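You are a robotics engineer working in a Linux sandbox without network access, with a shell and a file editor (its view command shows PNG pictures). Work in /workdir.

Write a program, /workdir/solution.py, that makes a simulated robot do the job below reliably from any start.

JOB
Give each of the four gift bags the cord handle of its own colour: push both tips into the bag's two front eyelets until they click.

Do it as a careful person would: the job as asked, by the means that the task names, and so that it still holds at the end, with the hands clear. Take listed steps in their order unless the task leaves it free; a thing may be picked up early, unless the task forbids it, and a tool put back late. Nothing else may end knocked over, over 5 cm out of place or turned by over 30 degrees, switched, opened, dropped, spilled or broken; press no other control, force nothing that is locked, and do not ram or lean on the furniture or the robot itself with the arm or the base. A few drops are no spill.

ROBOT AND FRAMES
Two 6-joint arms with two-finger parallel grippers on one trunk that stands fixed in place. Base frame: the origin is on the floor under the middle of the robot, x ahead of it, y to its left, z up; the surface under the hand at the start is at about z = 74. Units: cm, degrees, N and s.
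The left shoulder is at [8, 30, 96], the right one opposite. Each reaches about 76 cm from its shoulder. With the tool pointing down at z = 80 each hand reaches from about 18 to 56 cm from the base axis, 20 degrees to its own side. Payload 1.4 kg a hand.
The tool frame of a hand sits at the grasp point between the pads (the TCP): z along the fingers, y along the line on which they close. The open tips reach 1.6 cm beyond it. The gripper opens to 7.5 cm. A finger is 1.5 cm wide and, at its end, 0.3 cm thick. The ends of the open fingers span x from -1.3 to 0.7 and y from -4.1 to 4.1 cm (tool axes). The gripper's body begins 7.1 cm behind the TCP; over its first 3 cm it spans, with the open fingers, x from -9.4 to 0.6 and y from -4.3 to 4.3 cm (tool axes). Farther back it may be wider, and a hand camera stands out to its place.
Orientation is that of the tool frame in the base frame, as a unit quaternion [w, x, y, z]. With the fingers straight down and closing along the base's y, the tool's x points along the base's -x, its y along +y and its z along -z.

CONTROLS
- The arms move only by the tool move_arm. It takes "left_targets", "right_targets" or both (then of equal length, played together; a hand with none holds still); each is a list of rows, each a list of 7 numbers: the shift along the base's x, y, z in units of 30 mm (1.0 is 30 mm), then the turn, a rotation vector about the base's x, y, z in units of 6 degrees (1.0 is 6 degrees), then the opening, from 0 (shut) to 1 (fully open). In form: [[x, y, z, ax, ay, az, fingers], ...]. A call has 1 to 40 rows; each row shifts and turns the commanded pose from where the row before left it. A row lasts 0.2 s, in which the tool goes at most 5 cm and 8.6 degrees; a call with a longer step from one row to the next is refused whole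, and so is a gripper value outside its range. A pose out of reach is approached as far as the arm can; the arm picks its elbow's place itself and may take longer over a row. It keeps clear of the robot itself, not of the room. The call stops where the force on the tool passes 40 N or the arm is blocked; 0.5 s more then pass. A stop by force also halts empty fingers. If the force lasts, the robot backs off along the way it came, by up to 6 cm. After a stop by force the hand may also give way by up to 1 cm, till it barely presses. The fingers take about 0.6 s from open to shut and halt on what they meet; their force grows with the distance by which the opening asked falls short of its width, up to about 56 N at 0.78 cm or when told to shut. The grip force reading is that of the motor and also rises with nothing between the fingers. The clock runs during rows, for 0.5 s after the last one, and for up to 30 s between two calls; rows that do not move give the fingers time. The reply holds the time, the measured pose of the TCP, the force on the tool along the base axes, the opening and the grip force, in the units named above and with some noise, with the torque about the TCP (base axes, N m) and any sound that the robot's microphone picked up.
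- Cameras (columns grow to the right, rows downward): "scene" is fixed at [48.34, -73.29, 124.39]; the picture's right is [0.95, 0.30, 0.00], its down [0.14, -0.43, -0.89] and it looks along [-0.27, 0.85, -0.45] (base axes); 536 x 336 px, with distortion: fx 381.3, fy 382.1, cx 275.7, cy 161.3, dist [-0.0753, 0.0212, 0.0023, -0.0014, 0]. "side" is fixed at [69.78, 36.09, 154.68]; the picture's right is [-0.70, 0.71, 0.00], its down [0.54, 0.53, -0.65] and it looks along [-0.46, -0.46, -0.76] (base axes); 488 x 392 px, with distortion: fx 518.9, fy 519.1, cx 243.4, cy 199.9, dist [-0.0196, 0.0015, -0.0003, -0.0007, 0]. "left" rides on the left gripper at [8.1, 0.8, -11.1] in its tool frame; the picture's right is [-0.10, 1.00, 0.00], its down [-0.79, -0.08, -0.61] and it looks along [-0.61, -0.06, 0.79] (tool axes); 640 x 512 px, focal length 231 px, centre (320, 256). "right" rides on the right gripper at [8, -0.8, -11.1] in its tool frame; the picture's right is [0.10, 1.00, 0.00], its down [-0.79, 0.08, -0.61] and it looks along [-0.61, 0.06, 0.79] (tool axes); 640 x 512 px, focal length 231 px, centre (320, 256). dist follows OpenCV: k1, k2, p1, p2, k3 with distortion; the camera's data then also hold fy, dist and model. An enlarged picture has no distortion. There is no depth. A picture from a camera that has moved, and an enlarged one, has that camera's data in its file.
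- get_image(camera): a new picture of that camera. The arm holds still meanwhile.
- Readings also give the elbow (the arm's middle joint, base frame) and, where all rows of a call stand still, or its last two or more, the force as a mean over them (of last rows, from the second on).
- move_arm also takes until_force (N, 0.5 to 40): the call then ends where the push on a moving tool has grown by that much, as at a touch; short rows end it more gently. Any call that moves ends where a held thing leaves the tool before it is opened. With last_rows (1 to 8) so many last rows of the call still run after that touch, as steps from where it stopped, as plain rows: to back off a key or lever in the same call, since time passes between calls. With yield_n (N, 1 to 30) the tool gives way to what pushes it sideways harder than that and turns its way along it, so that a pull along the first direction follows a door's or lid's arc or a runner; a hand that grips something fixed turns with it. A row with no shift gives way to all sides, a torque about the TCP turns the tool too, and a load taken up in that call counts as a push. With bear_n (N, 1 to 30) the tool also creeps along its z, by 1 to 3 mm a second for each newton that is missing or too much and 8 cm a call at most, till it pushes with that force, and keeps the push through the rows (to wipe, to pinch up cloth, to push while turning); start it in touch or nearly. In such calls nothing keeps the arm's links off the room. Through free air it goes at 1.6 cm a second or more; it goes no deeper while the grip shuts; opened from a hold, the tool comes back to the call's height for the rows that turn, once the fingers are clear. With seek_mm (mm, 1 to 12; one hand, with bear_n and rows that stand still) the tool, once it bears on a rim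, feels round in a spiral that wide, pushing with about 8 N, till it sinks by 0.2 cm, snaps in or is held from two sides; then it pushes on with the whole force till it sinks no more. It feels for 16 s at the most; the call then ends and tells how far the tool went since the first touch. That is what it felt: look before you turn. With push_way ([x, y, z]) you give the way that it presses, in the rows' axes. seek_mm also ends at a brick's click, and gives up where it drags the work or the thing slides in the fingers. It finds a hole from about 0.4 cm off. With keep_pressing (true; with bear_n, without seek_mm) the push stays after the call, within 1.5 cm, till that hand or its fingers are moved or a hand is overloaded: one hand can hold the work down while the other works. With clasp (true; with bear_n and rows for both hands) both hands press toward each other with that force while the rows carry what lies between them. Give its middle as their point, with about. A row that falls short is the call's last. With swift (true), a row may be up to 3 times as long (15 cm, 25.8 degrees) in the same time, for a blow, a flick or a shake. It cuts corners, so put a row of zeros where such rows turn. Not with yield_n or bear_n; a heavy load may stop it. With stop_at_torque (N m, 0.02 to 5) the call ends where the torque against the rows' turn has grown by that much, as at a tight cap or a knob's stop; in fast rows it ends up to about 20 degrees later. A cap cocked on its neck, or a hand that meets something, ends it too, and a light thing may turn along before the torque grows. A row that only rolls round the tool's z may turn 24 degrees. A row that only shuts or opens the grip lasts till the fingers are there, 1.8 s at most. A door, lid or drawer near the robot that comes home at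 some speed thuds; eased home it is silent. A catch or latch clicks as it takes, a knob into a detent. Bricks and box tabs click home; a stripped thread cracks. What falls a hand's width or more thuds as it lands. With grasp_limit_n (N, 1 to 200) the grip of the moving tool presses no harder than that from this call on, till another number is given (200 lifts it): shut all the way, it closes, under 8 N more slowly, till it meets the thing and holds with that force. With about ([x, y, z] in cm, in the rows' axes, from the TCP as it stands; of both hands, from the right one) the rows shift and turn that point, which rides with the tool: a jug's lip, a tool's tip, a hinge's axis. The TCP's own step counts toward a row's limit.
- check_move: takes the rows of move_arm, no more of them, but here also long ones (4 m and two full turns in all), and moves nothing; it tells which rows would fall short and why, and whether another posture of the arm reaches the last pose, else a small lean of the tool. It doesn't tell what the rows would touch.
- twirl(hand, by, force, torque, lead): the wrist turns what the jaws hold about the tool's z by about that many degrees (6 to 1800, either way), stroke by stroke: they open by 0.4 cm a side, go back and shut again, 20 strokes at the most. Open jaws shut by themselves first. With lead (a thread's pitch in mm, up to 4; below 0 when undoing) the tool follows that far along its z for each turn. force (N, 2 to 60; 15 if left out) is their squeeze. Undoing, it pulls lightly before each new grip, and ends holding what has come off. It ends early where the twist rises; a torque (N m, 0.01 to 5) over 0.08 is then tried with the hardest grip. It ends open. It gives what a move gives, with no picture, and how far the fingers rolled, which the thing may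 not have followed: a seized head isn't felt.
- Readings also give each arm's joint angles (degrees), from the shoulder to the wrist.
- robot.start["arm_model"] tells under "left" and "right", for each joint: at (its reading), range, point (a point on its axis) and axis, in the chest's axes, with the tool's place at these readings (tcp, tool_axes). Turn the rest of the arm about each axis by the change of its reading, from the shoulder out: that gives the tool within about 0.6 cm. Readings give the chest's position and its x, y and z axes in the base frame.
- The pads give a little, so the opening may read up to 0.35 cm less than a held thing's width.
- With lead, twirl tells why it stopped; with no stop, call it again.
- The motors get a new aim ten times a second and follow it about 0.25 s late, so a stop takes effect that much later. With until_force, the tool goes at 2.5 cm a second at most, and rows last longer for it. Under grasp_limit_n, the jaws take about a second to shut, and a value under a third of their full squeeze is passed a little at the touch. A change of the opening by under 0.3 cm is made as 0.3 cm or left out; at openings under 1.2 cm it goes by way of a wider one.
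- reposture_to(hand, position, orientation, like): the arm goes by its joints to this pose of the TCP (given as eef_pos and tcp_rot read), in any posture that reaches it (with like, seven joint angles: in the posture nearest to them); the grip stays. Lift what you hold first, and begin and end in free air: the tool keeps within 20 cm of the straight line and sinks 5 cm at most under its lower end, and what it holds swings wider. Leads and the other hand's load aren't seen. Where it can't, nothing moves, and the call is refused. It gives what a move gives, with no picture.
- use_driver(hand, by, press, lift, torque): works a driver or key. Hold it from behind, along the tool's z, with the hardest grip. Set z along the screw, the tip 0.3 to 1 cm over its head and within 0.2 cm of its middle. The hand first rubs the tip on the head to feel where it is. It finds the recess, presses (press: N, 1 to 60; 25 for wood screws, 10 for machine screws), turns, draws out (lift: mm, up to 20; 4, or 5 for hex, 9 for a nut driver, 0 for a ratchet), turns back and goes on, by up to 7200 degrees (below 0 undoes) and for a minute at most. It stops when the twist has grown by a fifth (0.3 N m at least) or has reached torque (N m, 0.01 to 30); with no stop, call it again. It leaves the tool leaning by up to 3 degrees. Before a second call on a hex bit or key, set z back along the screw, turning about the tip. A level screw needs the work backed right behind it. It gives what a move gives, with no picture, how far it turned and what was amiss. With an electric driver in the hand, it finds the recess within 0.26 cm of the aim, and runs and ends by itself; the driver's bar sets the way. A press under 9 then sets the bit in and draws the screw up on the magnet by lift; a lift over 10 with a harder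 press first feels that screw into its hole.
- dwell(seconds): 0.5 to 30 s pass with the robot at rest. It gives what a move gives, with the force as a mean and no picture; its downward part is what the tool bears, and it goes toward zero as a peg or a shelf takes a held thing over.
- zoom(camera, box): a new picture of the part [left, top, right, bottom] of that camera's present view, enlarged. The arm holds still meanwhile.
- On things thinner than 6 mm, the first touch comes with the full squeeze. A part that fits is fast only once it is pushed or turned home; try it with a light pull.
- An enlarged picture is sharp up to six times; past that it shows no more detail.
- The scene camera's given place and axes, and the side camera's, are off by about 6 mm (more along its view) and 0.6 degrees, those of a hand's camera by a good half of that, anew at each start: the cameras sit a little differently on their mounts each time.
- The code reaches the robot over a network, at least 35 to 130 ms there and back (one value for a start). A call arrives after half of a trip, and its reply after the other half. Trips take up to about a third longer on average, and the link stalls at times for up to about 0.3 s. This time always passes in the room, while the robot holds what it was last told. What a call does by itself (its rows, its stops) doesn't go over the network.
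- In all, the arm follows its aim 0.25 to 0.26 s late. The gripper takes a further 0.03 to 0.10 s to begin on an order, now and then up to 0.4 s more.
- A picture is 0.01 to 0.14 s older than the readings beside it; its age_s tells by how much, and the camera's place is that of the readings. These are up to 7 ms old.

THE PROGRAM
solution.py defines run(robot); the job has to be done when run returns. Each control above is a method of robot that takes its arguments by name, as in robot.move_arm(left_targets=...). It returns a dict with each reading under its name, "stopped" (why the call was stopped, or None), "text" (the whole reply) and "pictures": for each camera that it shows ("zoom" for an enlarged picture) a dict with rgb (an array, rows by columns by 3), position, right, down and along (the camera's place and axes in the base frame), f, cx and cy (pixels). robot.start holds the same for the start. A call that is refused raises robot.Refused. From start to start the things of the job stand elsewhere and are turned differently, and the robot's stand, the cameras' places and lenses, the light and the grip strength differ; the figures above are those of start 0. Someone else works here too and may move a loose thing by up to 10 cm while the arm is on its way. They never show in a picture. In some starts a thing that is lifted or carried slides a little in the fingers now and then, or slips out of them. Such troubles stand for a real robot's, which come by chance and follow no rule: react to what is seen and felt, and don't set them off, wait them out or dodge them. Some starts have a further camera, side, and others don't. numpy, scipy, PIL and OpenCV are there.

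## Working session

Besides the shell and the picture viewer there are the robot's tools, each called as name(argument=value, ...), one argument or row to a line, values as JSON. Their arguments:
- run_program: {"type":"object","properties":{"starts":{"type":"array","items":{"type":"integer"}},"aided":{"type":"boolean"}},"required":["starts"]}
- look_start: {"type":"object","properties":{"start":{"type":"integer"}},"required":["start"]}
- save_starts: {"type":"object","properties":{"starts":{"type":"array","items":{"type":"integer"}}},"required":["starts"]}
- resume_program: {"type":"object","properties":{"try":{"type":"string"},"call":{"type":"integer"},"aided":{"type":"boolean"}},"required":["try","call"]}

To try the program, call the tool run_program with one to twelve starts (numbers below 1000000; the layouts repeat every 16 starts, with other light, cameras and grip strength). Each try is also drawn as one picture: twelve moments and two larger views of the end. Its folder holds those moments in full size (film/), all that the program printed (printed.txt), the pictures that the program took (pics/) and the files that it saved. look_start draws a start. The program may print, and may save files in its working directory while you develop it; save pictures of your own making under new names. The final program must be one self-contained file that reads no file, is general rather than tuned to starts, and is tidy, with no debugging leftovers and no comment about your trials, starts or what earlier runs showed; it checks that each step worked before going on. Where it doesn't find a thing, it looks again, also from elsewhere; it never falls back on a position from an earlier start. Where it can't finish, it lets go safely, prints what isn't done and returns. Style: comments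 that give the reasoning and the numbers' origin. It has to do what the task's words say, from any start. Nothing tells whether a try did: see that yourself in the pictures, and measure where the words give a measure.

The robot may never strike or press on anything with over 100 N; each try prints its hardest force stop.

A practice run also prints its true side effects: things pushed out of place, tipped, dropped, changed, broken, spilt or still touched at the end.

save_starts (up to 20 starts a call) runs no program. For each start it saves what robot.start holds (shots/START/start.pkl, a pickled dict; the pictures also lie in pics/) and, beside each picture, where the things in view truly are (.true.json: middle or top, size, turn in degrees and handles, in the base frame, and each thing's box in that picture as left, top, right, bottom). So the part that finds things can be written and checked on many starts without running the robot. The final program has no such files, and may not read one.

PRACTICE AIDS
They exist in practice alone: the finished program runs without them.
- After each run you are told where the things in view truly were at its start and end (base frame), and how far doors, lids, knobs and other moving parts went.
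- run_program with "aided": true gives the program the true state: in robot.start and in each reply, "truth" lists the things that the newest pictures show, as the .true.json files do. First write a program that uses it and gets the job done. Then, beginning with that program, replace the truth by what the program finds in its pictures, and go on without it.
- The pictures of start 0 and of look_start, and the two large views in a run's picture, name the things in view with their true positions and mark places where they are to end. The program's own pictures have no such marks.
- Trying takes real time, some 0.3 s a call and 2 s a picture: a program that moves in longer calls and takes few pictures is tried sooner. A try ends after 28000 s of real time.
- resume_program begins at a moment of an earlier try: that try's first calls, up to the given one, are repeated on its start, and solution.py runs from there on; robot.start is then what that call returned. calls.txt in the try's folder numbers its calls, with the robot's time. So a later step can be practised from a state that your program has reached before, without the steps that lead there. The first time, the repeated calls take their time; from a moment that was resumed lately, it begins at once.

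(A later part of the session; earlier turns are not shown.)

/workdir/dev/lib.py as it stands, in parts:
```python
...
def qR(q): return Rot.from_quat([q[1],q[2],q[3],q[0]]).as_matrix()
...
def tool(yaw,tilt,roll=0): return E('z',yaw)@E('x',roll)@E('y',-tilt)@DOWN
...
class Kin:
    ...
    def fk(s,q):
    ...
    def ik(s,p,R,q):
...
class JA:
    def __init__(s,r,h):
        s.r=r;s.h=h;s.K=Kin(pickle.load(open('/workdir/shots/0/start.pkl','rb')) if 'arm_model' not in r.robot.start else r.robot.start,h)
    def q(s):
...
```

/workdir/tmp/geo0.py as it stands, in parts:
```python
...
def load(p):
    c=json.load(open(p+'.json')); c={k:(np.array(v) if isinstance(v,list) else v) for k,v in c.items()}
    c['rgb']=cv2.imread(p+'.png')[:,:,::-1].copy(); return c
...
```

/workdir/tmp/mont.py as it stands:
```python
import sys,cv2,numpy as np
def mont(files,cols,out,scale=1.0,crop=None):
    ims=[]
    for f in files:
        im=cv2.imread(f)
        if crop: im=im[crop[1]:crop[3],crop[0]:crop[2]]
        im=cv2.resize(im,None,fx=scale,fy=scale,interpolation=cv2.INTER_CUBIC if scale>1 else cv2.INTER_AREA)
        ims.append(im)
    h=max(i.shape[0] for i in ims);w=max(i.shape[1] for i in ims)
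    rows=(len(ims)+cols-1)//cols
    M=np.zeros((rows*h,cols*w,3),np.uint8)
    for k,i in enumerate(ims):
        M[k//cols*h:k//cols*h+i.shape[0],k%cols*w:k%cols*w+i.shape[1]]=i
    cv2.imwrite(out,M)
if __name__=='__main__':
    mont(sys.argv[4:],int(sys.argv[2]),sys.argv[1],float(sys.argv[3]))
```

```bash
cd /workdir && cat dev/vis.py && cat solution.py && cat tmp/cal2.py
```

```text
import cv2, numpy as np
from scipy.optimize import least_squares
from scipy.spatial.transform import Rotation as Rot
TABLE=74.0
EYE_Z=85.3; EYE_HALF=2.5; EMBLEM_DROP=4.97; DOT_RING=1.36; DOT_R=0.45; RING_R=2.55; SQUASH=0.973; HOLE_R=0.35
def rotvec(v): return Rot.from_rotvec(v).as_matrix()
class View:
    def __init__(s,pic):
        s.rgb=np.asarray(pic['rgb'])[:,:,:3].astype(np.float32)
        s.p=np.array(pic['position'],float)
        s.R=Rot.from_matrix(np.array([pic['right'],pic['down'],pic['along']]).T).as_matrix()
        s.f=pic['f']; s.c=np.array([pic['cx'],pic['cy']])-0.5
    def project(s,X):
        Y=(np.asarray(X)-s.p)@s.R
        return Y[...,:2]/np.maximum(Y[...,2:],0.5)*s.f+s.c
    def onto(s,uv,axis,level):
        d=np.concatenate([(np.asarray(uv)-s.c)/s.f,np.ones(np.shape(uv)[:-1]+(1,))],-1)@s.R.T
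        return s.p+d*((level-s.p[axis])/d[...,axis])[...,None]
    def sample(s,img,X,fill=0):
        uv=s.project(X).astype(np.float32)
        return cv2.remap(img,uv[...,0],uv[...,1],cv2.INTER_LINEAR,borderValue=(fill,)*3)
def paleness(rgb):
    hi,lo=rgb.max(2),rgb.min(2)
    return 1-(hi-lo)/(hi+12)
DOTS=np.array([[DOT_RING*np.cos(t),SQUASH*DOT_RING*np.sin(t)-EMBLEM_DROP] for t in np.arange(8)*np.pi/4])
EYES=np.array([[-EYE_HALF,0],[EYE_HALF,0]])
def face_print(y,z,soft):
    step=lambda d:1/(1+np.exp(np.clip(-1.7*d/soft,-30,30)))
    r=np.hypot(y,(z+EMBLEM_DROP)/SQUASH)
    out=step(RING_R+0.05-r)-step(RING_R-0.05-r)
    for a,b in DOTS: out=out+step(DOT_R-np.hypot(y-a,(z-b)/SQUASH))
    for a,b in EYES: out=out+step(HOLE_R-np.hypot(y-a,z-b))
    return out.astype(np.float32)
def grid(half,res):
    t=np.arange(-round(half/res),round(half/res)+1)*res
    return np.meshgrid(t,t)
def match(view,pale,origin,at,half,reach,res,soft):
    y,z=grid(half,res); T=face_print(y+at[0],z+at[1],soft)
    y,z=grid(half+reach,res)
    X=origin+np.stack([0*y,y+at[0],z+at[1]],-1)
    S=cv2.matchTemplate(view.sample(pale,X),T,cv2.TM_CCOEFF_NORMED)
    j,i=np.unravel_index(S.argmax(),S.shape); n=len(S)
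    if not(0<i<n-1 and 0<j<n-1): return 0,None
    top=lambda a,b,c:0.5*(a-c)/min(a-2*b+c,-1e-9)
    dy=(i+top(*S[j,i-1:i+2])-n//2)*res; dz=(j+top(*S[j-1:j+2,i])-n//2)*res
    return S[j,i],view.project(origin+[0,at[0]+dy,at[1]+dz])
def fit_pose(view,X,uv,px,pos_sd=1.5,rot_sd=4):
    p0,R0=view.p0,view.R0
    def res(x):
        view.p,view.R=p0+x[:3],rotvec(x[3:])@R0
        return np.r_[((view.project(X)-uv)/px).ravel(),x[:3]/pos_sd,np.degrees(x[3:])/rot_sd]
    r=least_squares(res,np.r_[view.p-p0,Rot.from_matrix(view.R@R0.T).as_rotvec()],loss='soft_l1',x_scale=[1,1,1,.05,.05,.05])
    res(r.x); return r
def locate(view,bags,reach=3.5):
    view.p0,view.R0=view.p.copy(),view.R.copy()
    pale=cv2.GaussianBlur(paleness(view.rgb),(0,0),0.5)
    X,uv=[],[]
    for o in bags:
        s,p=match(view,pale,o,(0,-EMBLEM_DROP),2.7,reach,0.1,0.18)
        if s>0.5: X.append(o+[0,0,-EMBLEM_DROP]);uv.append(p)
    if not X: return None
    fit_pose(view,np.array(X),np.array(uv),view.f/231)
    for reach,least in((0.9,0.7),(0.3,0.75)):
        X,uv,tag=[],[],[]
        for b,o in enumerate(bags):
            soft=max(0.04,0.9*np.linalg.norm(o-view.p)/view.f)
            spots=[(a,0.7,0.3) for a in DOTS] if reach<0.5 else [((0,-EMBLEM_DROP),2.7,reach)]
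            for k,(at,half,rr) in enumerate(spots+[(a,0.55,reach) for a in EYES]):
                s,p=match(view,pale,o,at,half,rr,0.05,soft)
                if s>least: X.append(o+[0,*at]);uv.append(p);tag.append((b,k,s))
        if len(X)<2: return None
        r=fit_pose(view,np.array(X),np.array(uv),0.25)
    view.obs=(np.array(X),np.array(uv),tag); view.fit=r
    return np.median(np.linalg.norm(view.project(np.array(X))-uv,axis=1))
import sys; sys.path.insert(0,'/workdir/dev')
from lib import *
def run(robot):
    r=R_(robot); rng=np.random.default_rng(1)
    for h,sg in (('left',1),('right',-1)): r.go(h,[27,38*sg,101],tool(0,0),quiet=True)
    for h,sg in (('left',1),('right',-1)):
        for y in (18,6):
            r.go(h,[38,y*sg+2,93],tool(0,32),quiet=True,g=1)
            r.call('get_image',camera=h)
            r.call('zoom',camera=h,box=[180,60,460,284])
        for i in range(14):
            p=[rng.uniform(31,39),sg*rng.uniform(-4,24),rng.uniform(79,92)]
            r.go(h,p,tool(rng.uniform(-30,30)-sg*5,rng.uniform(20,42),rng.uniform(-12,12)),quiet=True,g=0.35)
            r.call('get_image',camera=h)
        r.go(h,[30,20*sg,98],tool(0,0),quiet=True)
        r.go(h,[27,38*sg,101],tool(0,0),quiet=True)
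    r.save()
import sys,pickle; sys.path.insert(0,'/workdir/dev')
from vis import *
from lib import Kin,qR
np.set_printoptions(precision=2,suppress=True,linewidth=200)
out=pickle.load(open('tmp/cal.pkl','rb'))
for s,D in out.items():
    s0=pickle.load(open(f'runs/012_start{s}/log.pkl','rb'))[0][2]
    Ks={h:Kin(s0,h) for h in('left','right')}
    D=[d for d in D if len(d[7][0])>=15]
    Q=[Ks[d[0]].ik(np.array(d[10][d[0]+'_eef_pos']),qR(d[10][d[0]+'_tcp_rot']),d[2][Ks[d[0]].idx])[0] for d in D]
    FK=[Ks[d[0]].fk(q) for d,q in zip(D,Q)]
    for mode in('const','joints','joints+sag'):
        def pose(x,i):
            d=D[i];a=x[4:].reshape(2,-1)[int(d[0]=='right')];p,R,J=FK[i]
            dq=np.radians(a[:6])*(mode!='const')
            if 'sag' in mode: dq=dq+np.radians(a[12:18])*(J[2]+J[4]*3)/30
            tw=J@dq
            dR=rotvec(tw[3:]+R@np.radians(a[9:12]))
            return p+tw[:3]+rotvec(tw[3:])@(d[3]-p)+R@a[6:9]-x[:3],dR@d[4]
        def res(x):
            r=[]
            for i,d in enumerate(D):
                p,R=pose(x,i);X,uv,_=d[7]
                X=X+0;b=np.array([t[0] for t in d[7][2]]);X[:,1]+=x[3]*(b-1.5)
                Y=(X-p)@R;r.append(((Y[:,:2]/Y[:,2:]*d[8]+d[9]-uv)*231/d[8]).ravel())
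            A=x[4:].reshape(2,-1)
            sd=np.r_[[3]*6,[.4]*3,[.4 if mode!='const' else 4]*3,[1]*6]
            return np.r_[np.concatenate(r)/3,(A/sd).ravel(),x[:3]/2]
        r=least_squares(res,np.zeros(40),loss='soft_l1')
        e=[]
        for i,d in enumerate(D):
            p,R=pose(r.x,i);T=FK[i][0];loc=d[4].T@(T-d[3])
            e.append(np.r_[p+R@loc-d[5]-d[6]@loc,np.degrees(Rot.from_matrix(R@d[6].T).as_rotvec())])
        print(s,mode,'rack',r.x[:4],'rms at tcp',np.sqrt(np.mean(np.square(e),0)))
        if mode!='const': print(r.x[4:].reshape(2,-1))
acc=pickle.load(open('tmp/acc20.pkl','rb'))+pickle.load(open('tmp/acc77.pkl','rb'))
m=np.mean([paleness(a) for a in acc],0);yy,zz=np.meshgrid(np.arange(-5.5,5.5,.02),np.arange(2.5,-11.5,-.02))
t=face_print(yy,zz,0.05)
cv2.imwrite('tmp/a.png',np.hstack([acc[0][:,:,::-1],np.dstack([m,m,t])*255]).clip(0,255).astype(np.uint8))
```

View /workdir/start0/pics/000_scene.png

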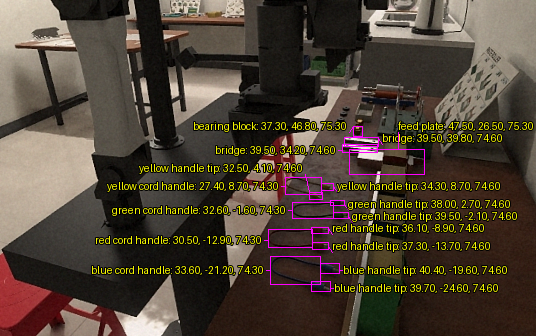

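View /workdir/start0/pics/000_right.png

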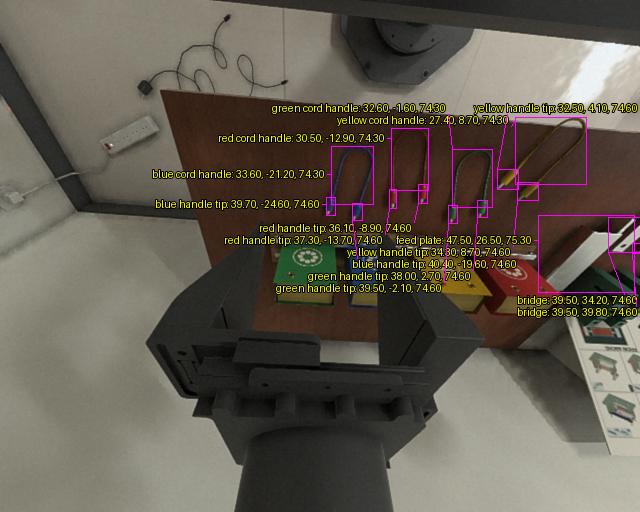

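```bash
cd /workdir && ls runs/011_start0 runs/011_start0/pics runs/012_start20/pics | head -80; python3 -c "
import pickle
L=pickle.load(open('tmp/lay.pkl','rb'))
for k,v in (L.items() if isinstance(L,dict) else enumerate(L)): print(k,v)
" | cut -c1-600; cat shots/0/pics/000_right.true.json | head -60
```

```text
runs/011_start0:
calls.txt
film
film.png
log.pkl
pics
printed.txt
solution.py

runs/011_start0/pics:
035_zoom.json
035_zoom.png

runs/012_start20/pics:
000_left.json
000_left.png
000_right.json
000_right.png
000_scene.json
000_scene.png
000_side.json
000_side.png
005_left.json
005_left.png
006_zoom.json
006_zoom.png
008_left.json
008_left.png
009_zoom.json
009_zoom.png
012_left.json
012_left.png
014_left.json
014_left.png
016_left.json
016_left.png
019_left.json
019_left.png
021_left.json
021_left.png
023_left.json
023_left.png
026_left.json
026_left.png
028_left.json
028_left.png
030_left.json
030_left.png
033_left.json
033_left.png
035_left.json
035_left.png
037_left.json
037_left.png
040_left.json
040_left.png
042_left.json
042_left.png
047_right.json
047_right.png
048_zoom.json
048_zoom.png
050_right.json
050_right.png
051_zoom.json
051_zoom.png
054_right.json
054_right.png
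056_right.json
056_right.png
058_right.json
058_right.png
061_right.json
061_right.png
063_right.json
063_right.png
065_right.json
065_right.png
068_right.json
068_right.png
0 (47.0, -9.0, {'green': [(-2.1, 39.5, 17.0), (2.7, 38.0, 17.0)], 'blue': [(-24.6, 39.7, -8.0), (-19.6, 40.4, -8.0)], 'yellow': [(4.1, 32.5, -21.0), (8.7, 34.3, -21.0)], 'red': [(-13.7, 37.3, 14.0), (-8.9, 36.1, 14.0)]})
1 (47.0, -4.0, {'green': [(0.7, 39.5, -6.0), (5.7, 40.0, -6.0)], 'blue': [(-26.2, 37.3, 24.0), (-21.7, 35.3, 24.0)], 'yellow': [(8.3, 31.8, 34.0), (12.4, 29.0, 34.0)], 'red': [(-16.5, 40.6, -25.0), (-12.0, 42.8, -25.0)]})
2 (47.0, 1.0, {'green': [(2.3, 38.4, -29.0), (6.6, 40.8, -29.0)], 'blue': [(-24.1, 39.9, 35.0), (-20.0, 37.1, 35.0)], 'yellow': [(18.0, 36.3, -12.0), (22.9, 37.3, -12.0)], 'red': [(-7.2, 40.9, -4.0), (-2.2, 41.3, -4.0)]})
3 (52, 1, {'green': [(3.9, 45.8, 18.0), (8.7, 44.2, 18.0)], 'blue': [(-20.0, 40.4, -1.0), (-15.0, 40.5, -1.0)], 'yellow': [(16.6, 37.5, 0.0), (21.6, 37.5, 0.0)], 'red': [(-11.4, 41.1, -28.0), (-7.0, 43.5, -28.0)]})
4 (52, 1, {'green': [(-2.5, 47.2, 10.0), (2.4, 46.3, 10.0)], 'blue': [(-22.7, 41.3, -17.0), (-17.9, 42.8, -17.0)], 'yellow': [(19.0, 45.4, -30.0), (23.3, 47.9, -30.0)], 'red': [(-4.0, 39.3, 16.0), (0.8, 38.0, 16.0)]})
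5 (47.0, -4.0, {'green': [(4.1, 38.9, 10.0), (9.0, 38.1, 10.0)], 'blue': [(-25.4, 37.0, 15.0), (-20.6, 35.7, 15.0)], 'yellow': [(15.0, 38.9, -37.0), (19.0, 41.9, -37.0)], 'red': [(-10.1, 35.4, -4.0), (-5.1, 35.7, -4.0)]})
6 (47.0, 6.0, {'green': [(8.9, 40.9, -24.0), (13.5, 42.9, -24.0)], 'blue': [(-16.5, 34.8, 19.0), (-11.8, 33.1, 19.0)], 'yellow': [(21.7, 31.3, 8.0), (26.6, 30.6, 8.0)], 'red': [(-0.9, 37.6, -5.0), (4.1, 38.0, -5.0)]})
7 (47.0, -4.0, {'green': [(-2.4, 38.7, -24.0), (2.2, 40.8, -24.0)], 'blue': [(-25.2, 37.8, 14.0), (-20.3, 36.7, 14.0)], 'yellow': [(12.1, 36.6, -36.0), (16.1, 39.6, -36.0)], 'red': [(-14.7, 42.7, 15.0), (-9.9, 41.4, 15.0)]})
8 (52.0, 1.0, {'green': [(5.4, 42.6, 13.0), (10.2, 41.4, 13.0)], 'blue': [(-15.3, 39.9, 11.0), (-10.4, 39.0, 11.0)], 'yellow': [(17.9, 44.5, -16.0), (22.7, 45.9, -16.0)], 'red': [(-5.4, 46.4, -8.0), (-0.4, 47.1, -8.0)]})
9 (52.0, 1.0, {'green': [(7.2, 42.9, -18.0), (12.0, 44.5, -18.0)], 'blue': [(-15.5, 36.5, 6.0), (-10.4, 33.4, 10.0)], 'yellow': [(16.2, 35.9, -5.0), (21.0, 36.3, -5.0)], 'red': [(-10.3, 45.2, 21.0), (-5.6, 43.4, 21.0)]})
10 (52.0, 1.0, {'green': [(8.0, 46.6, -14.0), (12.8, 47.9, -14.0)], 'blue': [(-16.2, 36.3, -9.0), (-11.3, 37.1, -9.0)], 'yellow': [(15.8, 38.3, -26.0), (20.3, 40.5, -26.0)], 'red': [(-5.4, 41.1, -31.0), (-1.1, 43.7, -31.0)]})
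11 (52, 1, {'green': [(8.5, 44.1, 14.0), (13.3, 42.9, 14.0)], 'blue': [(-21.9, 40.0, -29.0), (-17.5, 42.5, -29.0)], 'yellow': [(7.1, 37.1, 4.0), (12.1, 36.7, 4.0)], 'red': [(-4.2, 42.2, 18.0), (0.5, 40.7, 18.0)]})
12 (47.0, 11.0, {'green': [(13.3, 35.4, 23.0), (17.9, 33.4, 23.0)], 'blue': [(-11.5, 34.4, 10.0), (-6.6, 33.5, 10.0)], 'yellow': [(26.7, 41.5, 30.0), (31.0, 39.0, 30.0)], 'red': [(-1.4, 37.3, -22.0), (3.2, 39.2, -22.0)]})
13 (52, 1, {'green': [(5.3, 46.7, 25.0), (9.8, 44.5, 25.0)], 'blue': [(-24.8, 42.5, -26.0), (-20.3, 44.6, -26.0)], 'yellow': [(8.4, 38.8, 1.0), (13.4, 38.7, 1.0)], 'red': [(-3.8, 43.8, 11.0), (1.1, 42.8, 11.0)]})
14 (52.0, 1.0, {'green': [(8.0, 41.5, -38.0), (12.0, 44.6, -38.0)], 'blue': [(-19.1, 46.4, -22.0), (-14.4, 48.2, -22.0)], 'yellow': [(18.0, 38.8, -14.0), (22.8, 40.0, -14.0)], 'red': [(-8.9, 40.8, 5.0), (-4.0, 40.3, 5.0)]})
15 (52, 1, {'green': [(6.7, 45.3, 10.0), (11.6, 44.4, 10.0)], 'blue': [(-20.6, 39.8, 10.0), (-15.7, 38.9, 10.0)], 'yellow': [(15.9, 34.4, -19.0), (20.6, 36.1, -19.0)], 'red': [(-3.4, 43.7, -8.0), (1.5, 44.4, -8.0)]})
{"time_s": 0.0, "things": [{"name": "red cord handle", "centre": [30.5, -12.9, 74.3], "corners": [[34.7, -9.2, 74.6], [26.8, -12.0, 74.2], [27.6, -15.4, 74.2], [35.9, -14.1, 74.6]], "top_z": 74.6, "box": [391, 128, 428, 190]}, {"name": "red handle tip", "centre": [36.1, -8.9, 74.6], "size": [1.2, 1.2, 3.4], "yaw": -76.0, "tilt": 90, "foot_top_z": [74.0, 75.2], "box": [418, 184, 427, 203]}, {"name": "red handle tip", "centre": [37.3, -13.7, 74.6], "size": [1.2, 1.2, 3.4], "yaw": -76.0, "tilt": 90, "foot_top_z": [74.0, 75.2], "box": [389, 189, 396, 208]}, {"name": "yellow cord handle", "centre": [27.4, 8.7, 74.3], "corners": [[24.9, 11.6, 74.2], [23.6, 8.4, 74.1], [31.1, 4.6, 74.6], [32.9, 9.3, 74.6]], "top_z":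 74.6, "box": [515, 117, 586, 184]}, {"name": "yellow handle tip", "centre": [34.3, 8.7, 74.6], "size": [1.2, 1.2, 3.4], "yaw": -111.0, "tilt": 90, "foot_top_z": [74.0, 75.2], "box": [517, 182, 538, 200]}, {"name": "yellow handle tip", "centre": [32.5, 4.1, 74.6], "size": [1.2, 1.2, 3.4], "yaw": -111.0, "tilt": 90, "foot_top_z": [74.0, 75.2], "box": [497, 169, 518, 189]}, {"name": "blue cord handle", "centre": [33.6, -21.2, 74.3], "corners": [[30.6, -19.0, 74.2], [30.1, -22.4, 74.2], [38.2, -24.3, 74.6], [38.9, -19.4, 74.6]], "top_z": 74.6, "box": [331, 146, 373, 204]}, {"name": "blue handle tip", "centre": [40.4, -19.6, 74.6], "size": [1.2, 1.2, 3.4], "yaw": -98.0, "tilt": 90, "foot_top_z": [74.0, 75.2], "box": [352, 203, 362, 220]}, {"name": "blue handle tip", "centre": [39.7, -24.6, 74.6], "size": [1.2, 1.2, 3.4], "yaw": -98.0, "tilt": 90, "foot_top_z": [74.0, 75.2], "box": [326, 197, 335, 215]}, {"name": "green cord handle", "centre": [32.6, -1.6, 74.3], "corners": [[36.6, 2.2, 74.6], [28.9, -1.0, 74.2], [29.9, -4.3, 74.2], [38.1, -2.5, 74.6]], "top_z": 74.6, "box": [452, 149, 492, 207]}, {"name": "green handle tip", "centre": [38.0, 2.7, 74.6], "size": [1.2, 1.2, 3.4], "yaw": -73.0, "tilt": 90, "foot_top_z": [74.0, 75.2], "box": [477, 200, 487, 217]}, {"name": "green handle tip", "centre": [39.5, -2.1, 74.6], "size": [1.2, 1.2, 3.4], "yaw": -73.0, "tilt": 90, "foot_top_z": [74.0, 75.2], "box": [448, 205, 457, 223]}, {"name": "bridge", "centre": [39.5, 34.2, 74.6], "size": [2.2, 10.4, 1.2], "yaw": -90.0, "tilt": 0, "foot_top_z": [74.0, 75.2], "box": [608, 217, 640, 252]}, {"name": "bridge", "centre": [39.5, 39.8, 74.6], "size": [2.2, 10.4, 1.2], "yaw": -90.0, "tilt": 0, "foot_top_z": [74.0, 75.2], "box": [632, 243, 640, 253]}, {"name": "feed plate", "centre": [47.5,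 26.5, 75.3], "size": [20.8, 5.6, 2.7], "yaw": 0.0, "tilt": 0, "foot_top_z": [74.0, 76.7], "box": [538, 215, 634, 292]}, {"name": "bearing block", "centre": [37.3, 46.8, 75.3], "size": [3.0, 2.4, 2.5], "yaw": -90.0, "tilt": 0, "foot_top_z": [74.0, 76.5]}]}
```

```bash
cd /workdir && cat > tmp/reach.py <<'E'
import sys,pickle; sys.path.insert(0,'/workdir/dev')
from lib import *
s0=pickle.load(open('shots/0/start.pkl','rb'))
K={h:Kin(s0,h) for h in('left','right')}
k=K['left']; print(k.range,k.at,k.pt,k.ax,k.tcp,k.R0,sep='\n')
L=pickle.load(open('tmp/lay.pkl','rb'))
def ok(h,c,yaw,tilt,roll):
    R=tool(yaw,tilt,roll); p=np.array(c)-R@[0,0,1.0]
    k=K[h]; q,e=k.ik(p,R,k.at)
    m=min((q-k.range[:,0]).min(),(k.range[:,1]-q).min())
    J=k.fk(q)[2].copy();J[3:]*=20
    return e<0.02 and m>5, q, np.linalg.svd(J)[1][-1]
for n,(fx,cy,T) in L.items():
    out=[]
    for i,col in enumerate(('green','blue','yellow','red')):
        s=col[0]+':'
        for h in('left','right'):
            pk=''.join('%2d'%(min(9,o[2]) if o[0] else -1) for o in [ok(h,[x,y,74.6],yaw,38,0) for y,x,yaw in T[col]])
            ins=''.join('%2d'%(min(9,o[2]) if o[0] else -1) for o in [ok(h,[fx-1.2,cy+(i-1.5)*12.6+d,85.3],0,38,0) for d in(-2.5,2.5)])
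            s+=f' {h[0]}[{pk}|{ins}]'
        out.append(s.replace('-1',' .'))
    print('%2d'%n,' '.join(out))
E
python3 tmp/reach.py
```

```text
[[-148.  173.]
 [ -88.  118.]
 [   2.  175.]
 [ -88.   88.]
 [   2.  178.]
 [-118.  118.]]
[ 0.43  4.08 93.61 82.06 90.69 -0.68]
[[  6.01  30.01  91.92]
 [  8.01  29.99  96.01]
 [  9.89  29.98 122.34]
 [ 34.97  29.79 125.01]
 [ 38.95  29.76 117.63]
 [ 35.02  29.83 114.08]]
[[ 0.    0.   -1.  ]
 [ 0.01  1.    0.  ]
 [ 0.01  1.    0.  ]
 [ 0.01  1.    0.  ]
 [ 1.   -0.01  0.  ]
 [-0.   -0.01  1.  ]]
[ 30.68  30.07 100.96]
[[-1.    0.02  0.  ]
 [ 0.02  1.    0.01]
 [-0.    0.01 -1.  ]]
 0 g: l[ 6 6| . .] r[ 7 7| 8 8] b: l[ . 2| . 2] r[ 7 7| 8 7] y: l[ 7 7| 5 6] r[ 6 5| 7 6] r: l[ 4 5| 7 7] r[ 7 7| 5 3]
 1 g: l[ 7 7| . .] r[ 7 6| 8 8] b: l[ . .| 2 5] r[ 7 7| 7 7] y: l[ 6 7| 6 7] r[ 7 7| 6 5] r: l[ 5 6| 7 8] r[ 7 7| 3 .]
 2 g: l[ 8 8| . .] r[ 5 4| 8 8] b: l[ . .| 5 6] r[ 7 7| 7 7] y: l[ 7 7| 7 7] r[ 1 .| 5 4] r: l[ 6 7| 8 8] r[ 7 7| . .]
 3 g: l[ 6 7| . .] r[ 7 6| 7 7] b: l[ . 4| 3 5] r[ 7 7| 7 6] y: l[ 7 7| 6 7] r[ 4 .| 4 2] r: l[ 6 7| 7 7] r[ 7 6| . .]
 4 g: l[ 6 6| . .] r[ 7 7| 7 7] b: l[ . 4| 3 5] r[ 7 7| 7 6] y: l[ 8 8| 6 7] r[ . .| 4 2] r: l[ 6 6| 7 7] r[ 8 7| . .]
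 5 g: l[ 7 7| . .] r[ 7 6| 8 8] b: l[ . .| 2 5] r[ 7 7| 7 7] y: l[ 7 7| 6 7] r[ . .| 6 5] r: l[ 6 7| 7 8] r[ 7 7| 3 .]
 6 g: l[ 8 8| . 4] r[ 4 .| 8 7] b: l[ 1 4| 6 6] r[ 7 7| 7 6] y: l[ 6 5| 7 8] r[ 3 .| 4 .] r: l[ 7 7| 8 8] r[ 7 6| . .]
 7 g: l[ 7 8| . .] r[ 6 5| 8 8] b: l[ . .| 2 5] r[ 7 7| 7 7] y: l[ 7 7| 6 7] r[ 1 .| 6 5] r: l[ 0 4| 7 8] r[ 8 8| 3 .]
 8 g: l[ 7 7| . .] r[ 7 6| 7 7] b: l[ 2 5| 3 5] r[ 8 8| 7 6] y: l[ 8 8| 6 7] r[ . .| 4 2] r: l[ 6 7| 7 7] r[ 7 6| . .]
 9 g: l[ 8 8| . .] r[ 5 2| 7 7] b: l[ 4 5| 3 5] r[ 7 7| 7 6] y: l[ 7 7| 6 7] r[ 4 .| 4 2] r: l[ 2 5| 7 7] r[ 8 8| . .]
10 g: l[ 7 8| . .] r[ 4 .| 7 7] b: l[ 5 6| 3 5] r[ 7 7| 7 6] y: l[ 7 7| 6 7] r[ . .| 4 2] r: l[ 7 7| 7 7] r[ 6 5| . .]
11 g: l[ 7 7| . .] r[ 6 5| 7 7] b: l[ 3 5| 3 5] r[ 7 7| 7 6] y: l[ 7 7| 6 7] r[ 6 5| 4 2] r: l[ 5 6| 7 7] r[ 8 7| . .]
12 g: l[ 7 7| 4 5] r[ 6 5| 7 7] b: l[ 5 6| 6 7] r[ 7 7| 6 5] y: l[ 7 7| 8 8] r[ . .| . .] r: l[ 7 8| 8 8] r[ 6 6| . .]
13 g: l[ 6 7| . .] r[ 7 6| 7 7] b: l[ . 2| 3 5] r[ 7 7| 7 6] y: l[ 7 7| 6 7] r[ 6 5| 4 2] r: l[ 6 6| 7 7] r[ 7 7| . .]
14 g: l[ 8 8| . .] r[ 2 .| 7 7] b: l[ 1 4| 3 5] r[ 7 7| 7 6] y: l[ 7 7| 6 7] r[ . .| 4 2] r: l[ 5 6| 7 7] r[ 7 7| . .]
15 g: l[ 7 7| . .] r[ 6 5| 7 7] b: l[ . 3| 3 5] r[ 7 7| 7 6] y: l[ 7 7| 6 7] r[ 2 .| 4 2] r: l[ 7 7| 7 7] r[ 7 6| . .]
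```

```bash
cd /workdir && python3 tmp/mont.py tmp/a.png 2 1 runs/012_start0/pics/047_right.png runs/012_start20/pics/047_right.png runs/012_start43/pics/005_left.png runs/012_start77/pics/008_left.png && ls runs/011_start0/film
```

```text
00_0s.png
01_6s.png
02_6s.png
03_11s.png
04_17s.png
05_17s.png
06_22s.png
07_22s.png
08_28s.png
09_37s.png
10_37s.png
11_37s.png
```

View /workdir/tmp/a.png

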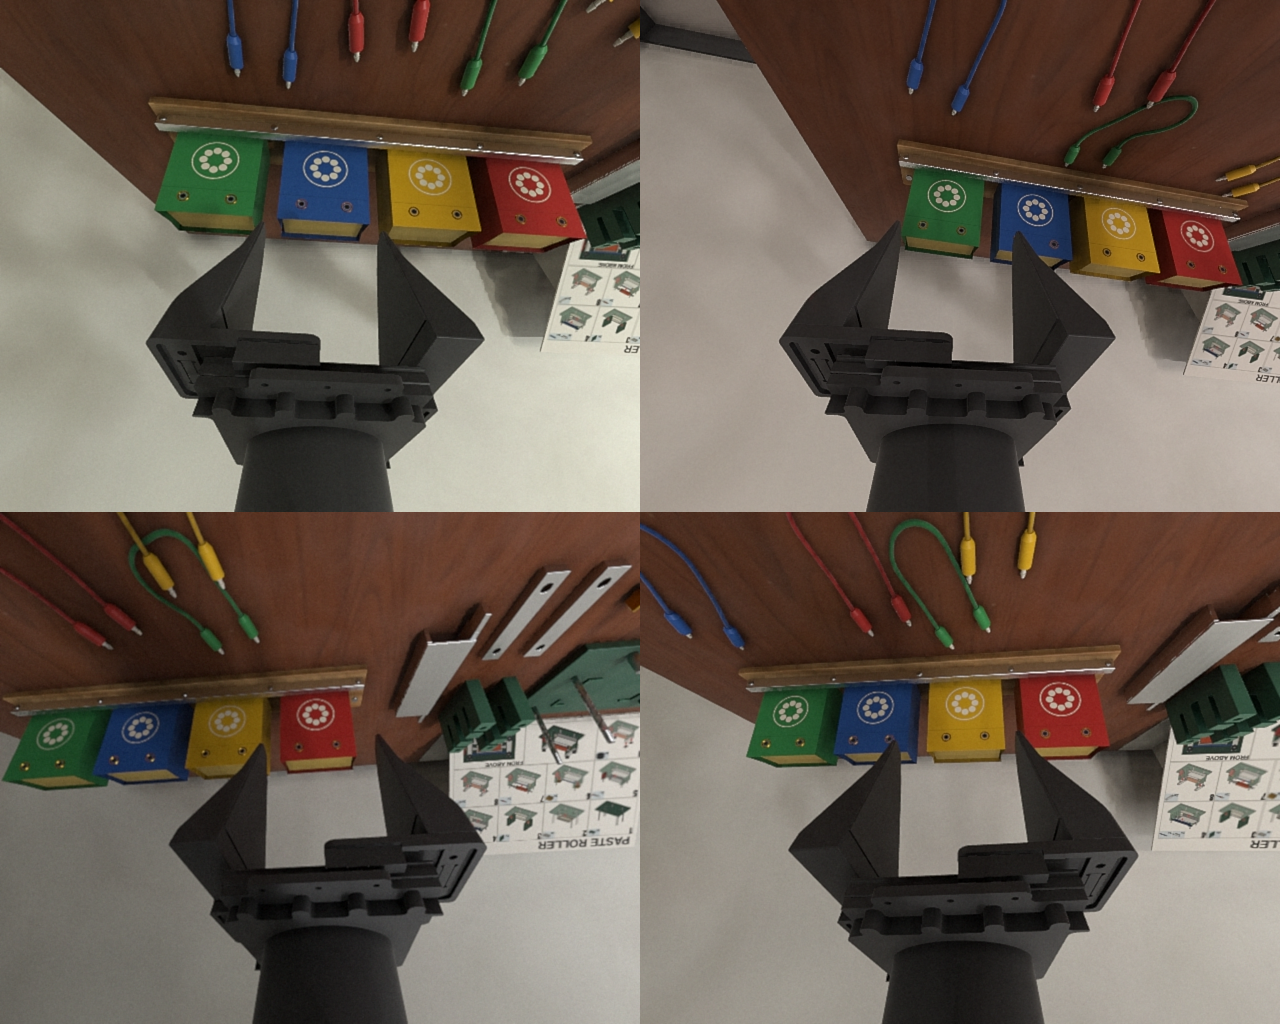

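```bash
cd /workdir && cat runs/011_start0/solution.py && cat runs/011_start0/printed.txt | cut -c1-220 | tail -40; cat runs/010_start0/solution.py; ls runs/010_start0/pics runs/008_start0/pics runs/004_start0/pics
```

```text
import sys; sys.path.insert(0,'/workdir/dev'); sys.path.insert(0,'/workdir/tmp')
from lib import *
from cmdat import cmd_at
def run(robot):
    r=R_(robot); h='right'; r.g[h]=0; a=JA(r,h)
    r.cmd[h]=cmd_at('/workdir/runs/010_start0/log.pkl',18)
    def rep(s): print(s,r.pos(h),r.last[h+'_wrist_force'],r.tips('blue')[1],r.last['stopped'])
    rep('start')
    R=r.rot(h);p=r.pos(h);at=p+[2.8,0,-0.75]
    for ax,an in (('y',4),('y',-4),('z',4),('z',-4),('x',8),('x',-8),('x',0)):
        Rw=E(ax,an); place(a,at+Rw@(p-at),Rw@R,[16,0,0],at); rep(ax+str(an))
    r.go(h,r.cmd[h][0],hold=15,bear_n=24,push_way=[1,0,0],quiet=True); rep('bear24')
    r.go(h,r.cmd[h][0],hold=15,bear_n=30,push_way=[1,0,0],quiet=True); rep('bear30')
    r.call('zoom',camera='scene',box=[335,180,395,230])
    r.save()
start [ 45.15 -18.    86.48] [-14.4, -2.3, -0.2] (array([ 45.7, -17.8,  85.4]), 1.0, 88) None
y4 [ 45.3  -18.04  86.61] [-19.0, -0.9, -2.3] (array([ 45.8, -17.8,  85.4]), 0.0, 85) None
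y-4 [ 45.18 -17.99  86.36] [-12.5, 0.5, 1.1] (array([ 45.9, -17.8,  85.3]), 0.0, 91) None
z4 [ 45.28 -18.23  86.42] [-19.7, -1.0, -2.0] (array([ 45.9, -17.9,  85.3]), 4.0, 89) None
z-4 [ 45.29 -17.83  86.43] [-18.8, -2.9, -0.8] (array([ 45.9, -17.7,  85.3]), -3.0, 88) None
x8 [ 45.52 -18.19  86.55] [-11.5, 2.5, 0.2] (array([ 46.1, -17.8,  85.4]), 0.0, 88) None
   >> ['heard: snap']
x-8 [ 45.51 -17.86  86.39] [-17.5, -3.0, -2.4] (array([ 46.2, -17.8,  85.3]), 0.0, 89) None
x0 [ 45.69 -18.    86.5 ] [-11.3, 1.7, -1.1] (array([ 46.3, -17.8,  85.3]), 0.0, 88) None
bear24 [ 45.93 -18.05  86.39] [-27.0, -2.0, 4.7] (array([ 46.3, -17.8,  85.3]), 0.0, 89) None
bear30 [ 46.15 -18.04  86.35] [-33.0, -2.2, 11.9] (array([ 46.3, -17.8,  85.3]), 0.0, 90) None
import sys; sys.path.insert(0,'/workdir/dev')
from lib import *
def run(robot):
    r=R_(robot); h='right'; a=JA(r,h)
    T=r.tips('blue')
    c,yaw,_=min(T,key=lambda t:t[0][1])
    d=E('z',yaw)[:,0]
    TILT=40
    R=tool(yaw,TILT)
    b=c-0.55*d
    p=b-R@np.array([0,0,1.0])
    r.go(h,p+[0,0,5],R,g=0.45,quiet=True)
    place(a,p+[0,0,1.5],R);place(a,p+[0,0,0.5],R)
    print(*place(a,p,R),r.last[h+'_wrist_force'])
    r.go(h,r.cmd[h][0],g=0,hold=3)
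    r.go(h,r.cmd[h][0]+[0,0,5],quiet=True)
    R=tool(0,TILT)
    p=np.array([44,-17.8,85.3])+[-1.2,0,0.75]
    place(a,p,R)
    for i in range(3):
        t=r.tips('blue')[1]; print(t)
        R=E('z',-t[1])@E('y',t[2]-90)@r.rot(h) if i==0 else R
        p=r.pos(h)+[44.4,-17.8,85.3]-t[0]
        place(a,p,R)
    for dx in (0.3,0.6,0.9):
        print(dx,*place(a,p+[dx,0,0],R),r.last[h+'_wrist_force'],r.tips('blue')[1])
    pp=p+[1.5,0,0]
    for F in (2,4,8,12,16,20,22,24,26,28):
        print(F,*place(a,pp,R,[F,0,0],pp+[2.8,0,-0.75]),r.last[h+'_wrist_force'],r.tips('blue')[1],r.last['stopped'])
        if r.last['stopped']: break
    r.call('zoom',camera='scene',box=[335,180,395,230])
    r.call('zoom',camera=h,box=[260,190,380,286])
    r.save()
runs/004_start0/pics:
000_left.json
000_left.png
000_right.json
000_right.png
000_scene.json
000_scene.png
000_side.json
000_side.png
006_zoom.json
006_zoom.png
015_zoom.json
015_zoom.png
016_zoom.json
016_zoom.png
020_zoom.json
020_zoom.png
022_zoom.json
022_zoom.png
029_zoom.json
029_zoom.png
030_zoom.json
030_zoom.png
031_right.json
031_right.png
032_side.json
032_side.png

runs/008_start0/pics:
034_side.json
034_side.png
043_zoom.json
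043_zoom.png
058_zoom.json
058_zoom.png
068_zoom.json
068_zoom.png
069_zoom.json
069_zoom.png

runs/010_start0/pics:
000_left.json
000_left.png
000_right.json
000_right.png
000_scene.json
000_scene.png
000_side.json
000_side.png
027_zoom.json
027_zoom.png
028_zoom.json
028_zoom.png
```

```bash
cd /workdir && python3 - <<'E'
import pickle,numpy as np
L=pickle.load(open('runs/012_start20/log.pkl','rb'))
for i in (3,4,5):
    n,k,r=L[i]
    print(n,{a:(b if a!='pictures' else {c:{e:(f if e!='rgb' else f.shape) for e,f in d.items()} for c,d in b.items()}) for a,b in r.items()})
print(L[0][2].keys())
E
cat runs/012_start20/calls.txt | head -12 | cut -c1-150
```

```text
move_arm {'stopped': None, 'text': "clock: 9.2\nleft_eef_pos: [37.98, 19.95, 93.8]\nleft_tcp_rot: [0.276, 0.009, 0.961, -0.006]\nleft_wrist_force: [0.1, 1.7, 1.2]\nleft_wrist_torque: [-0.03, 0.01, -0.03]\nleft_gripper_width: 7.5\nleft_finger_force: 0.0\nleft_joint angles: [20.1, -3.7, 0.0, 120.6, 32.4, 99.5, 16.4]\nleft_elbow: [6.29, 29.91, 122.3]\nright_eef_pos: [26.36, -37.67, 101.04]\nright_tcp_rot: [-0.007, 0.005, 1.0, -0.003]\nright_wrist_force: [-2.2, 1.7, -0.5]\nright_wrist_torque: [-0.05, 0.01, -0.06]\nright_gripper_width: 7.5\nright_finger_force: 0.0\nright_joint angles: [-16.9, -1.9, 0.0, 99.7, 82.8, 90.6, -16.4]\nright_elbow: [7.11, -30.3, 122.39]\nleft joints allow a turn about the tool's z of: [140.0, -100.0]\nchest position: [-0.0, 0.01, 96.0]\nchest axes: [[1.0, 0.0, 0.0], [0.0, 1.0, 0.0], [0.0, 0.0, 1.0]]", 'clock': 9.2, 'left_eef_pos': [37.98, 19.95, 93.8], 'left_tcp_rot': [0.276, 0.009, 0.961, -0.006], 'left_wrist_force': [0.1, 1.7, 1.2], 'left_wrist_torque': [-0.03, 0.01, -0.03], 'left_gripper_width': 7.5, 'left_finger_force': 0.0, 'left_joint angles': [20.1, -3.7, 0.0, 120.6, 32.4, 99.5, 16.4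], 'left_elbow': [6.29, 29.91, 122.3], 'right_eef_pos': [26.36, -37.67, 101.04], 'right_tcp_rot': [-0.007, 0.005, 1.0, -0.003], 'right_wrist_force': [-2.2, 1.7, -0.5], 'right_wrist_torque': [-0.05, 0.01, -0.06], 'right_gripper_width': 7.5, 'right_finger_force': 0.0, 'right_joint angles': [-16.9, -1.9, 0.0, 99.7, 82.8, 90.6, -16.4], 'right_elbow': [7.11, -30.3, 122.39], "left joints allow a turn about the tool's z of": [140.0, -100.0], 'chest position': [-0.0, 0.01, 96.0], 'chest axes': [[1.0, 0.0, 0.0], [0.0, 1.0, 0.0], [0.0, 0.0, 1.0]], 'pictures': {}}
get_image {'stopped': None, 'text': 'taken', 'taken': '', 'pictures': {'left': {'position': array([25.36, 20.95, 98.92]), 'right': array([0.101 , 0.9938, 0.0448]), 'down': array([ 0.3404, -0.0768,  0.9371]), 'along': array([ 0.9349, -0.0794, -0.3461]), 'f': 230.9, 'cx': 320.0, 'cy': 256.0, 'age_s': 0.02, 'rgb': (512, 640, 3)}}}
zoom {'stopped': None, 'text': '2.29 times; it has an f, cx and cy of its own', '2.29 times; it has an f, cx and cy of its own': '', 'pictures': {'zoom': {'position': array([25.38, 20.94, 98.92]), 'right': array([0.1001, 0.9939, 0.0448]), 'down': array([ 0.3394, -0.0765,  0.9375]), 'along': array([ 0.9354, -0.0786, -0.345 ]), 'f': 527.7, 'cx': 320.0, 'cy': 448.0, 'age_s': 0.047, 'rgb': (512, 640, 3)}}}
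dict_keys(['stopped', 'text', 'clock', 'left_eef_pos', 'left_tcp_rot', 'left_wrist_force', 'left_wrist_torque', 'left_gripper_width', 'left_finger_force', 'left_joint angles', 'left_elbow', 'right_eef_pos', 'right_tcp_rot', 'right_wrist_force', 'right_wrist_torque', 'right_gripper_width', 'right_finger_force', 'right_joint angles', 'right_elbow', 'chest position', 'chest axes', 'pictures', 'arm_model'])
1 3.1 s move_arm
2 6.5 s move_arm
3 9.2 s move_arm
4 9.3 s get_image
5 9.3 s zoom
6 11.1 s move_arm
7 11.1 s get_image
8 11.2 s zoom
9 13.6 s move_arm
10 13.6 s get_image
11 16.4 s move_arm
12 16.4 s get_image
```

```bash
cd /workdir && python3 tmp/mont.py tmp/a.png 3 0.7 runs/010_start0/pics/028_zoom.png runs/004_start0/pics/015_zoom.png runs/004_start0/pics/016_zoom.png runs/004_start0/pics/020_zoom.png runs/004_start0/pics/022_zoom.png runs/004_start0/pics/031_right.png
```

```text
(no output)
```

View /workdir/tmp/a.png

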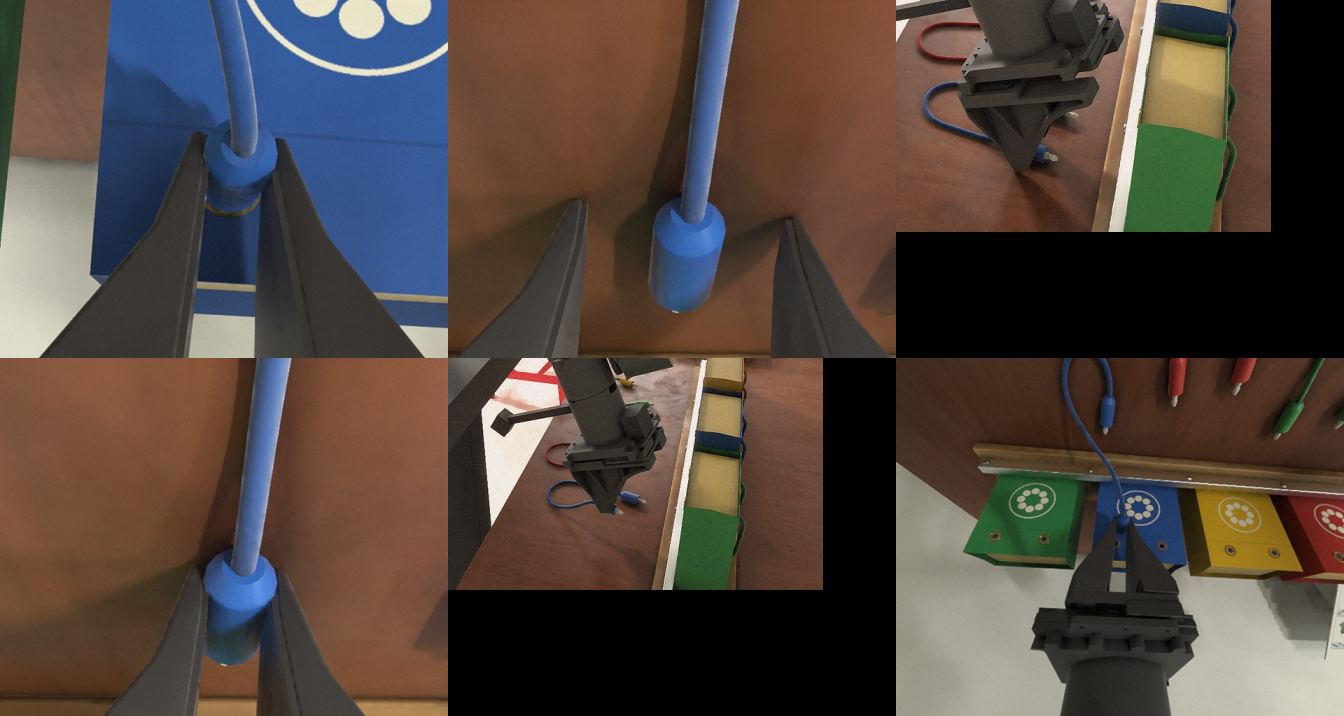

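```bash
cd /workdir && python3 - <<'E'
import pickle,numpy as np,cv2,sys
sys.path.insert(0,'dev')
from lib import *
out=[]
for s in (0,20,43,77):
    L=pickle.load(open(f'runs/012_start{s}/log.pkl','rb'))
    s0=L[0][2]
    for h in ('left','right'):
        pic=s0['pictures'][h]; R=qR(s0[h+'_tcp_rot']); p=np.array(s0[h+'_eef_pos'])
        C=np.array([pic['right'],pic['down'],pic['along']]).T
        print(s,h,R.T@(pic['position']-p),(R.T@C).T.ravel(),pic['f'])
    row=[]
    for i in (8,47):
        pic=list(L[i][2]['pictures'].values())[0]
        row.append(cv2.resize(pic['rgb'][205:275,220:420],None,fx=4,fy=4,interpolation=cv2.INTER_CUBIC))
    out.append(np.hstack(row))
cv2.imwrite('tmp/a.png',np.vstack(out)[:,:,::-1])
E
```

```text
0 left [  8.15   0.85 -11.06] [-0.1   1.   -0.   -0.79 -0.08 -0.61 -0.61 -0.06  0.79] 230.9
0 right [  8.05  -0.75 -11.12] [ 0.1   1.   -0.   -0.79  0.07 -0.61 -0.61  0.06  0.79] 230.9Traceback (most recent call last):
  File "<stdin>", line 14, in <module>
IndexError: list index out of range
```

View /workdir/tmp/a.png

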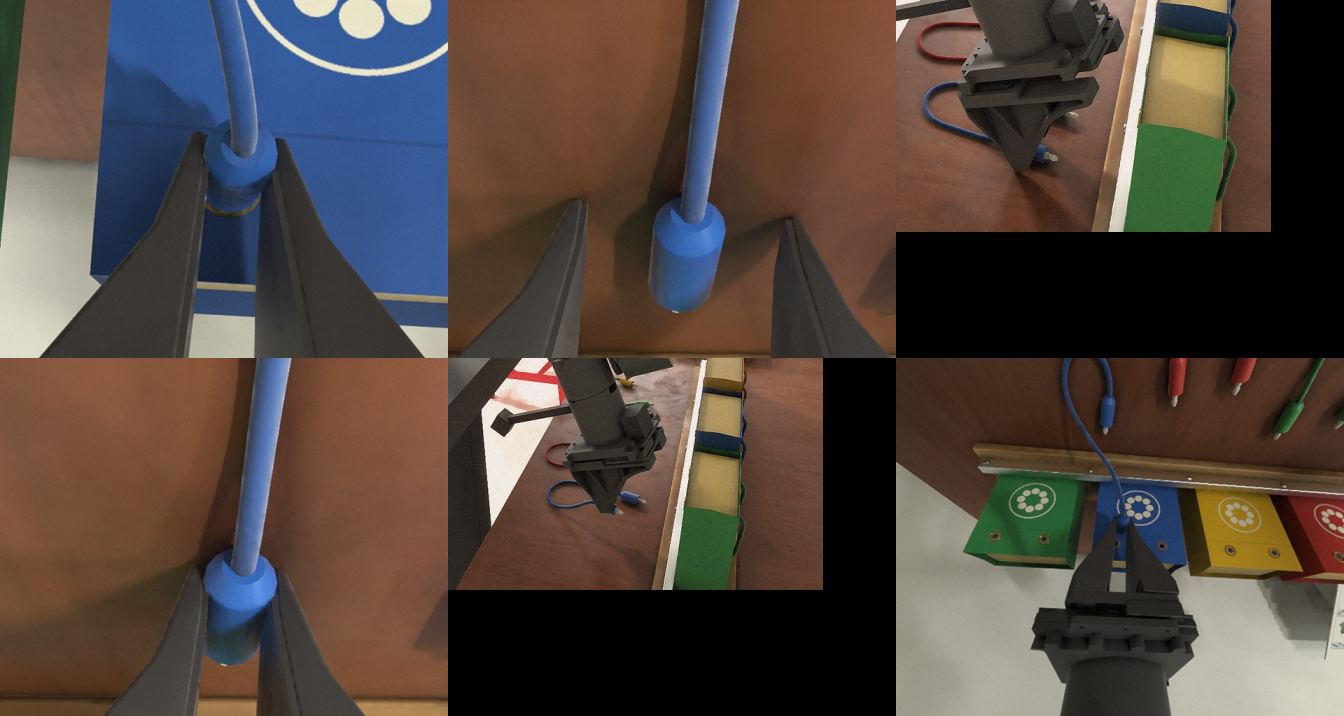

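```bash
cd /workdir && python3 - <<'E'
import pickle,numpy as np,cv2,sys
sys.path.insert(0,'dev')
from lib import *
out=[]
for s in (0,20,43,77):
    row=[]
    for n in ('008_left','047_right'):
        im=cv2.imread(f'runs/012_start{s}/pics/{n}.png')
        row.append(cv2.resize(im[205:275,220:420],None,fx=4,fy=4,interpolation=cv2.INTER_CUBIC))
    out.append(np.hstack(row))
cv2.imwrite('tmp/a.png',np.vstack(out))
M={'left':[],'right':[]}
for s in range(16):
    s0=pickle.load(open(f'shots/{s}/start.pkl','rb'))
    for h in M:
        pic=s0['pictures'][h]; R=qR(s0[h+'_tcp_rot']); p=np.array(s0[h+'_eef_pos'])
        C=np.array([pic['right'],pic['down'],pic['along']]).T
        M[h].append(np.r_[R.T@(pic['position']-p),(R.T@C).T.ravel(),pic['f'],pic['cx'],pic['cy']])
np.set_printoptions(precision=3)
for h in M: print(np.mean(M[h],0),np.std(M[h],0),sep='\n')
E
```

```text
[ WARN:0@0.307] global loadsave.cpp:275 findDecoder imread_('runs/012_start43/pics/047_right.png'): can't open/read file: check file path/integrity
Traceback (most recent call last):
  File "<stdin>", line 9, in <module>
TypeError: 'NoneType' object is not subscriptable
```

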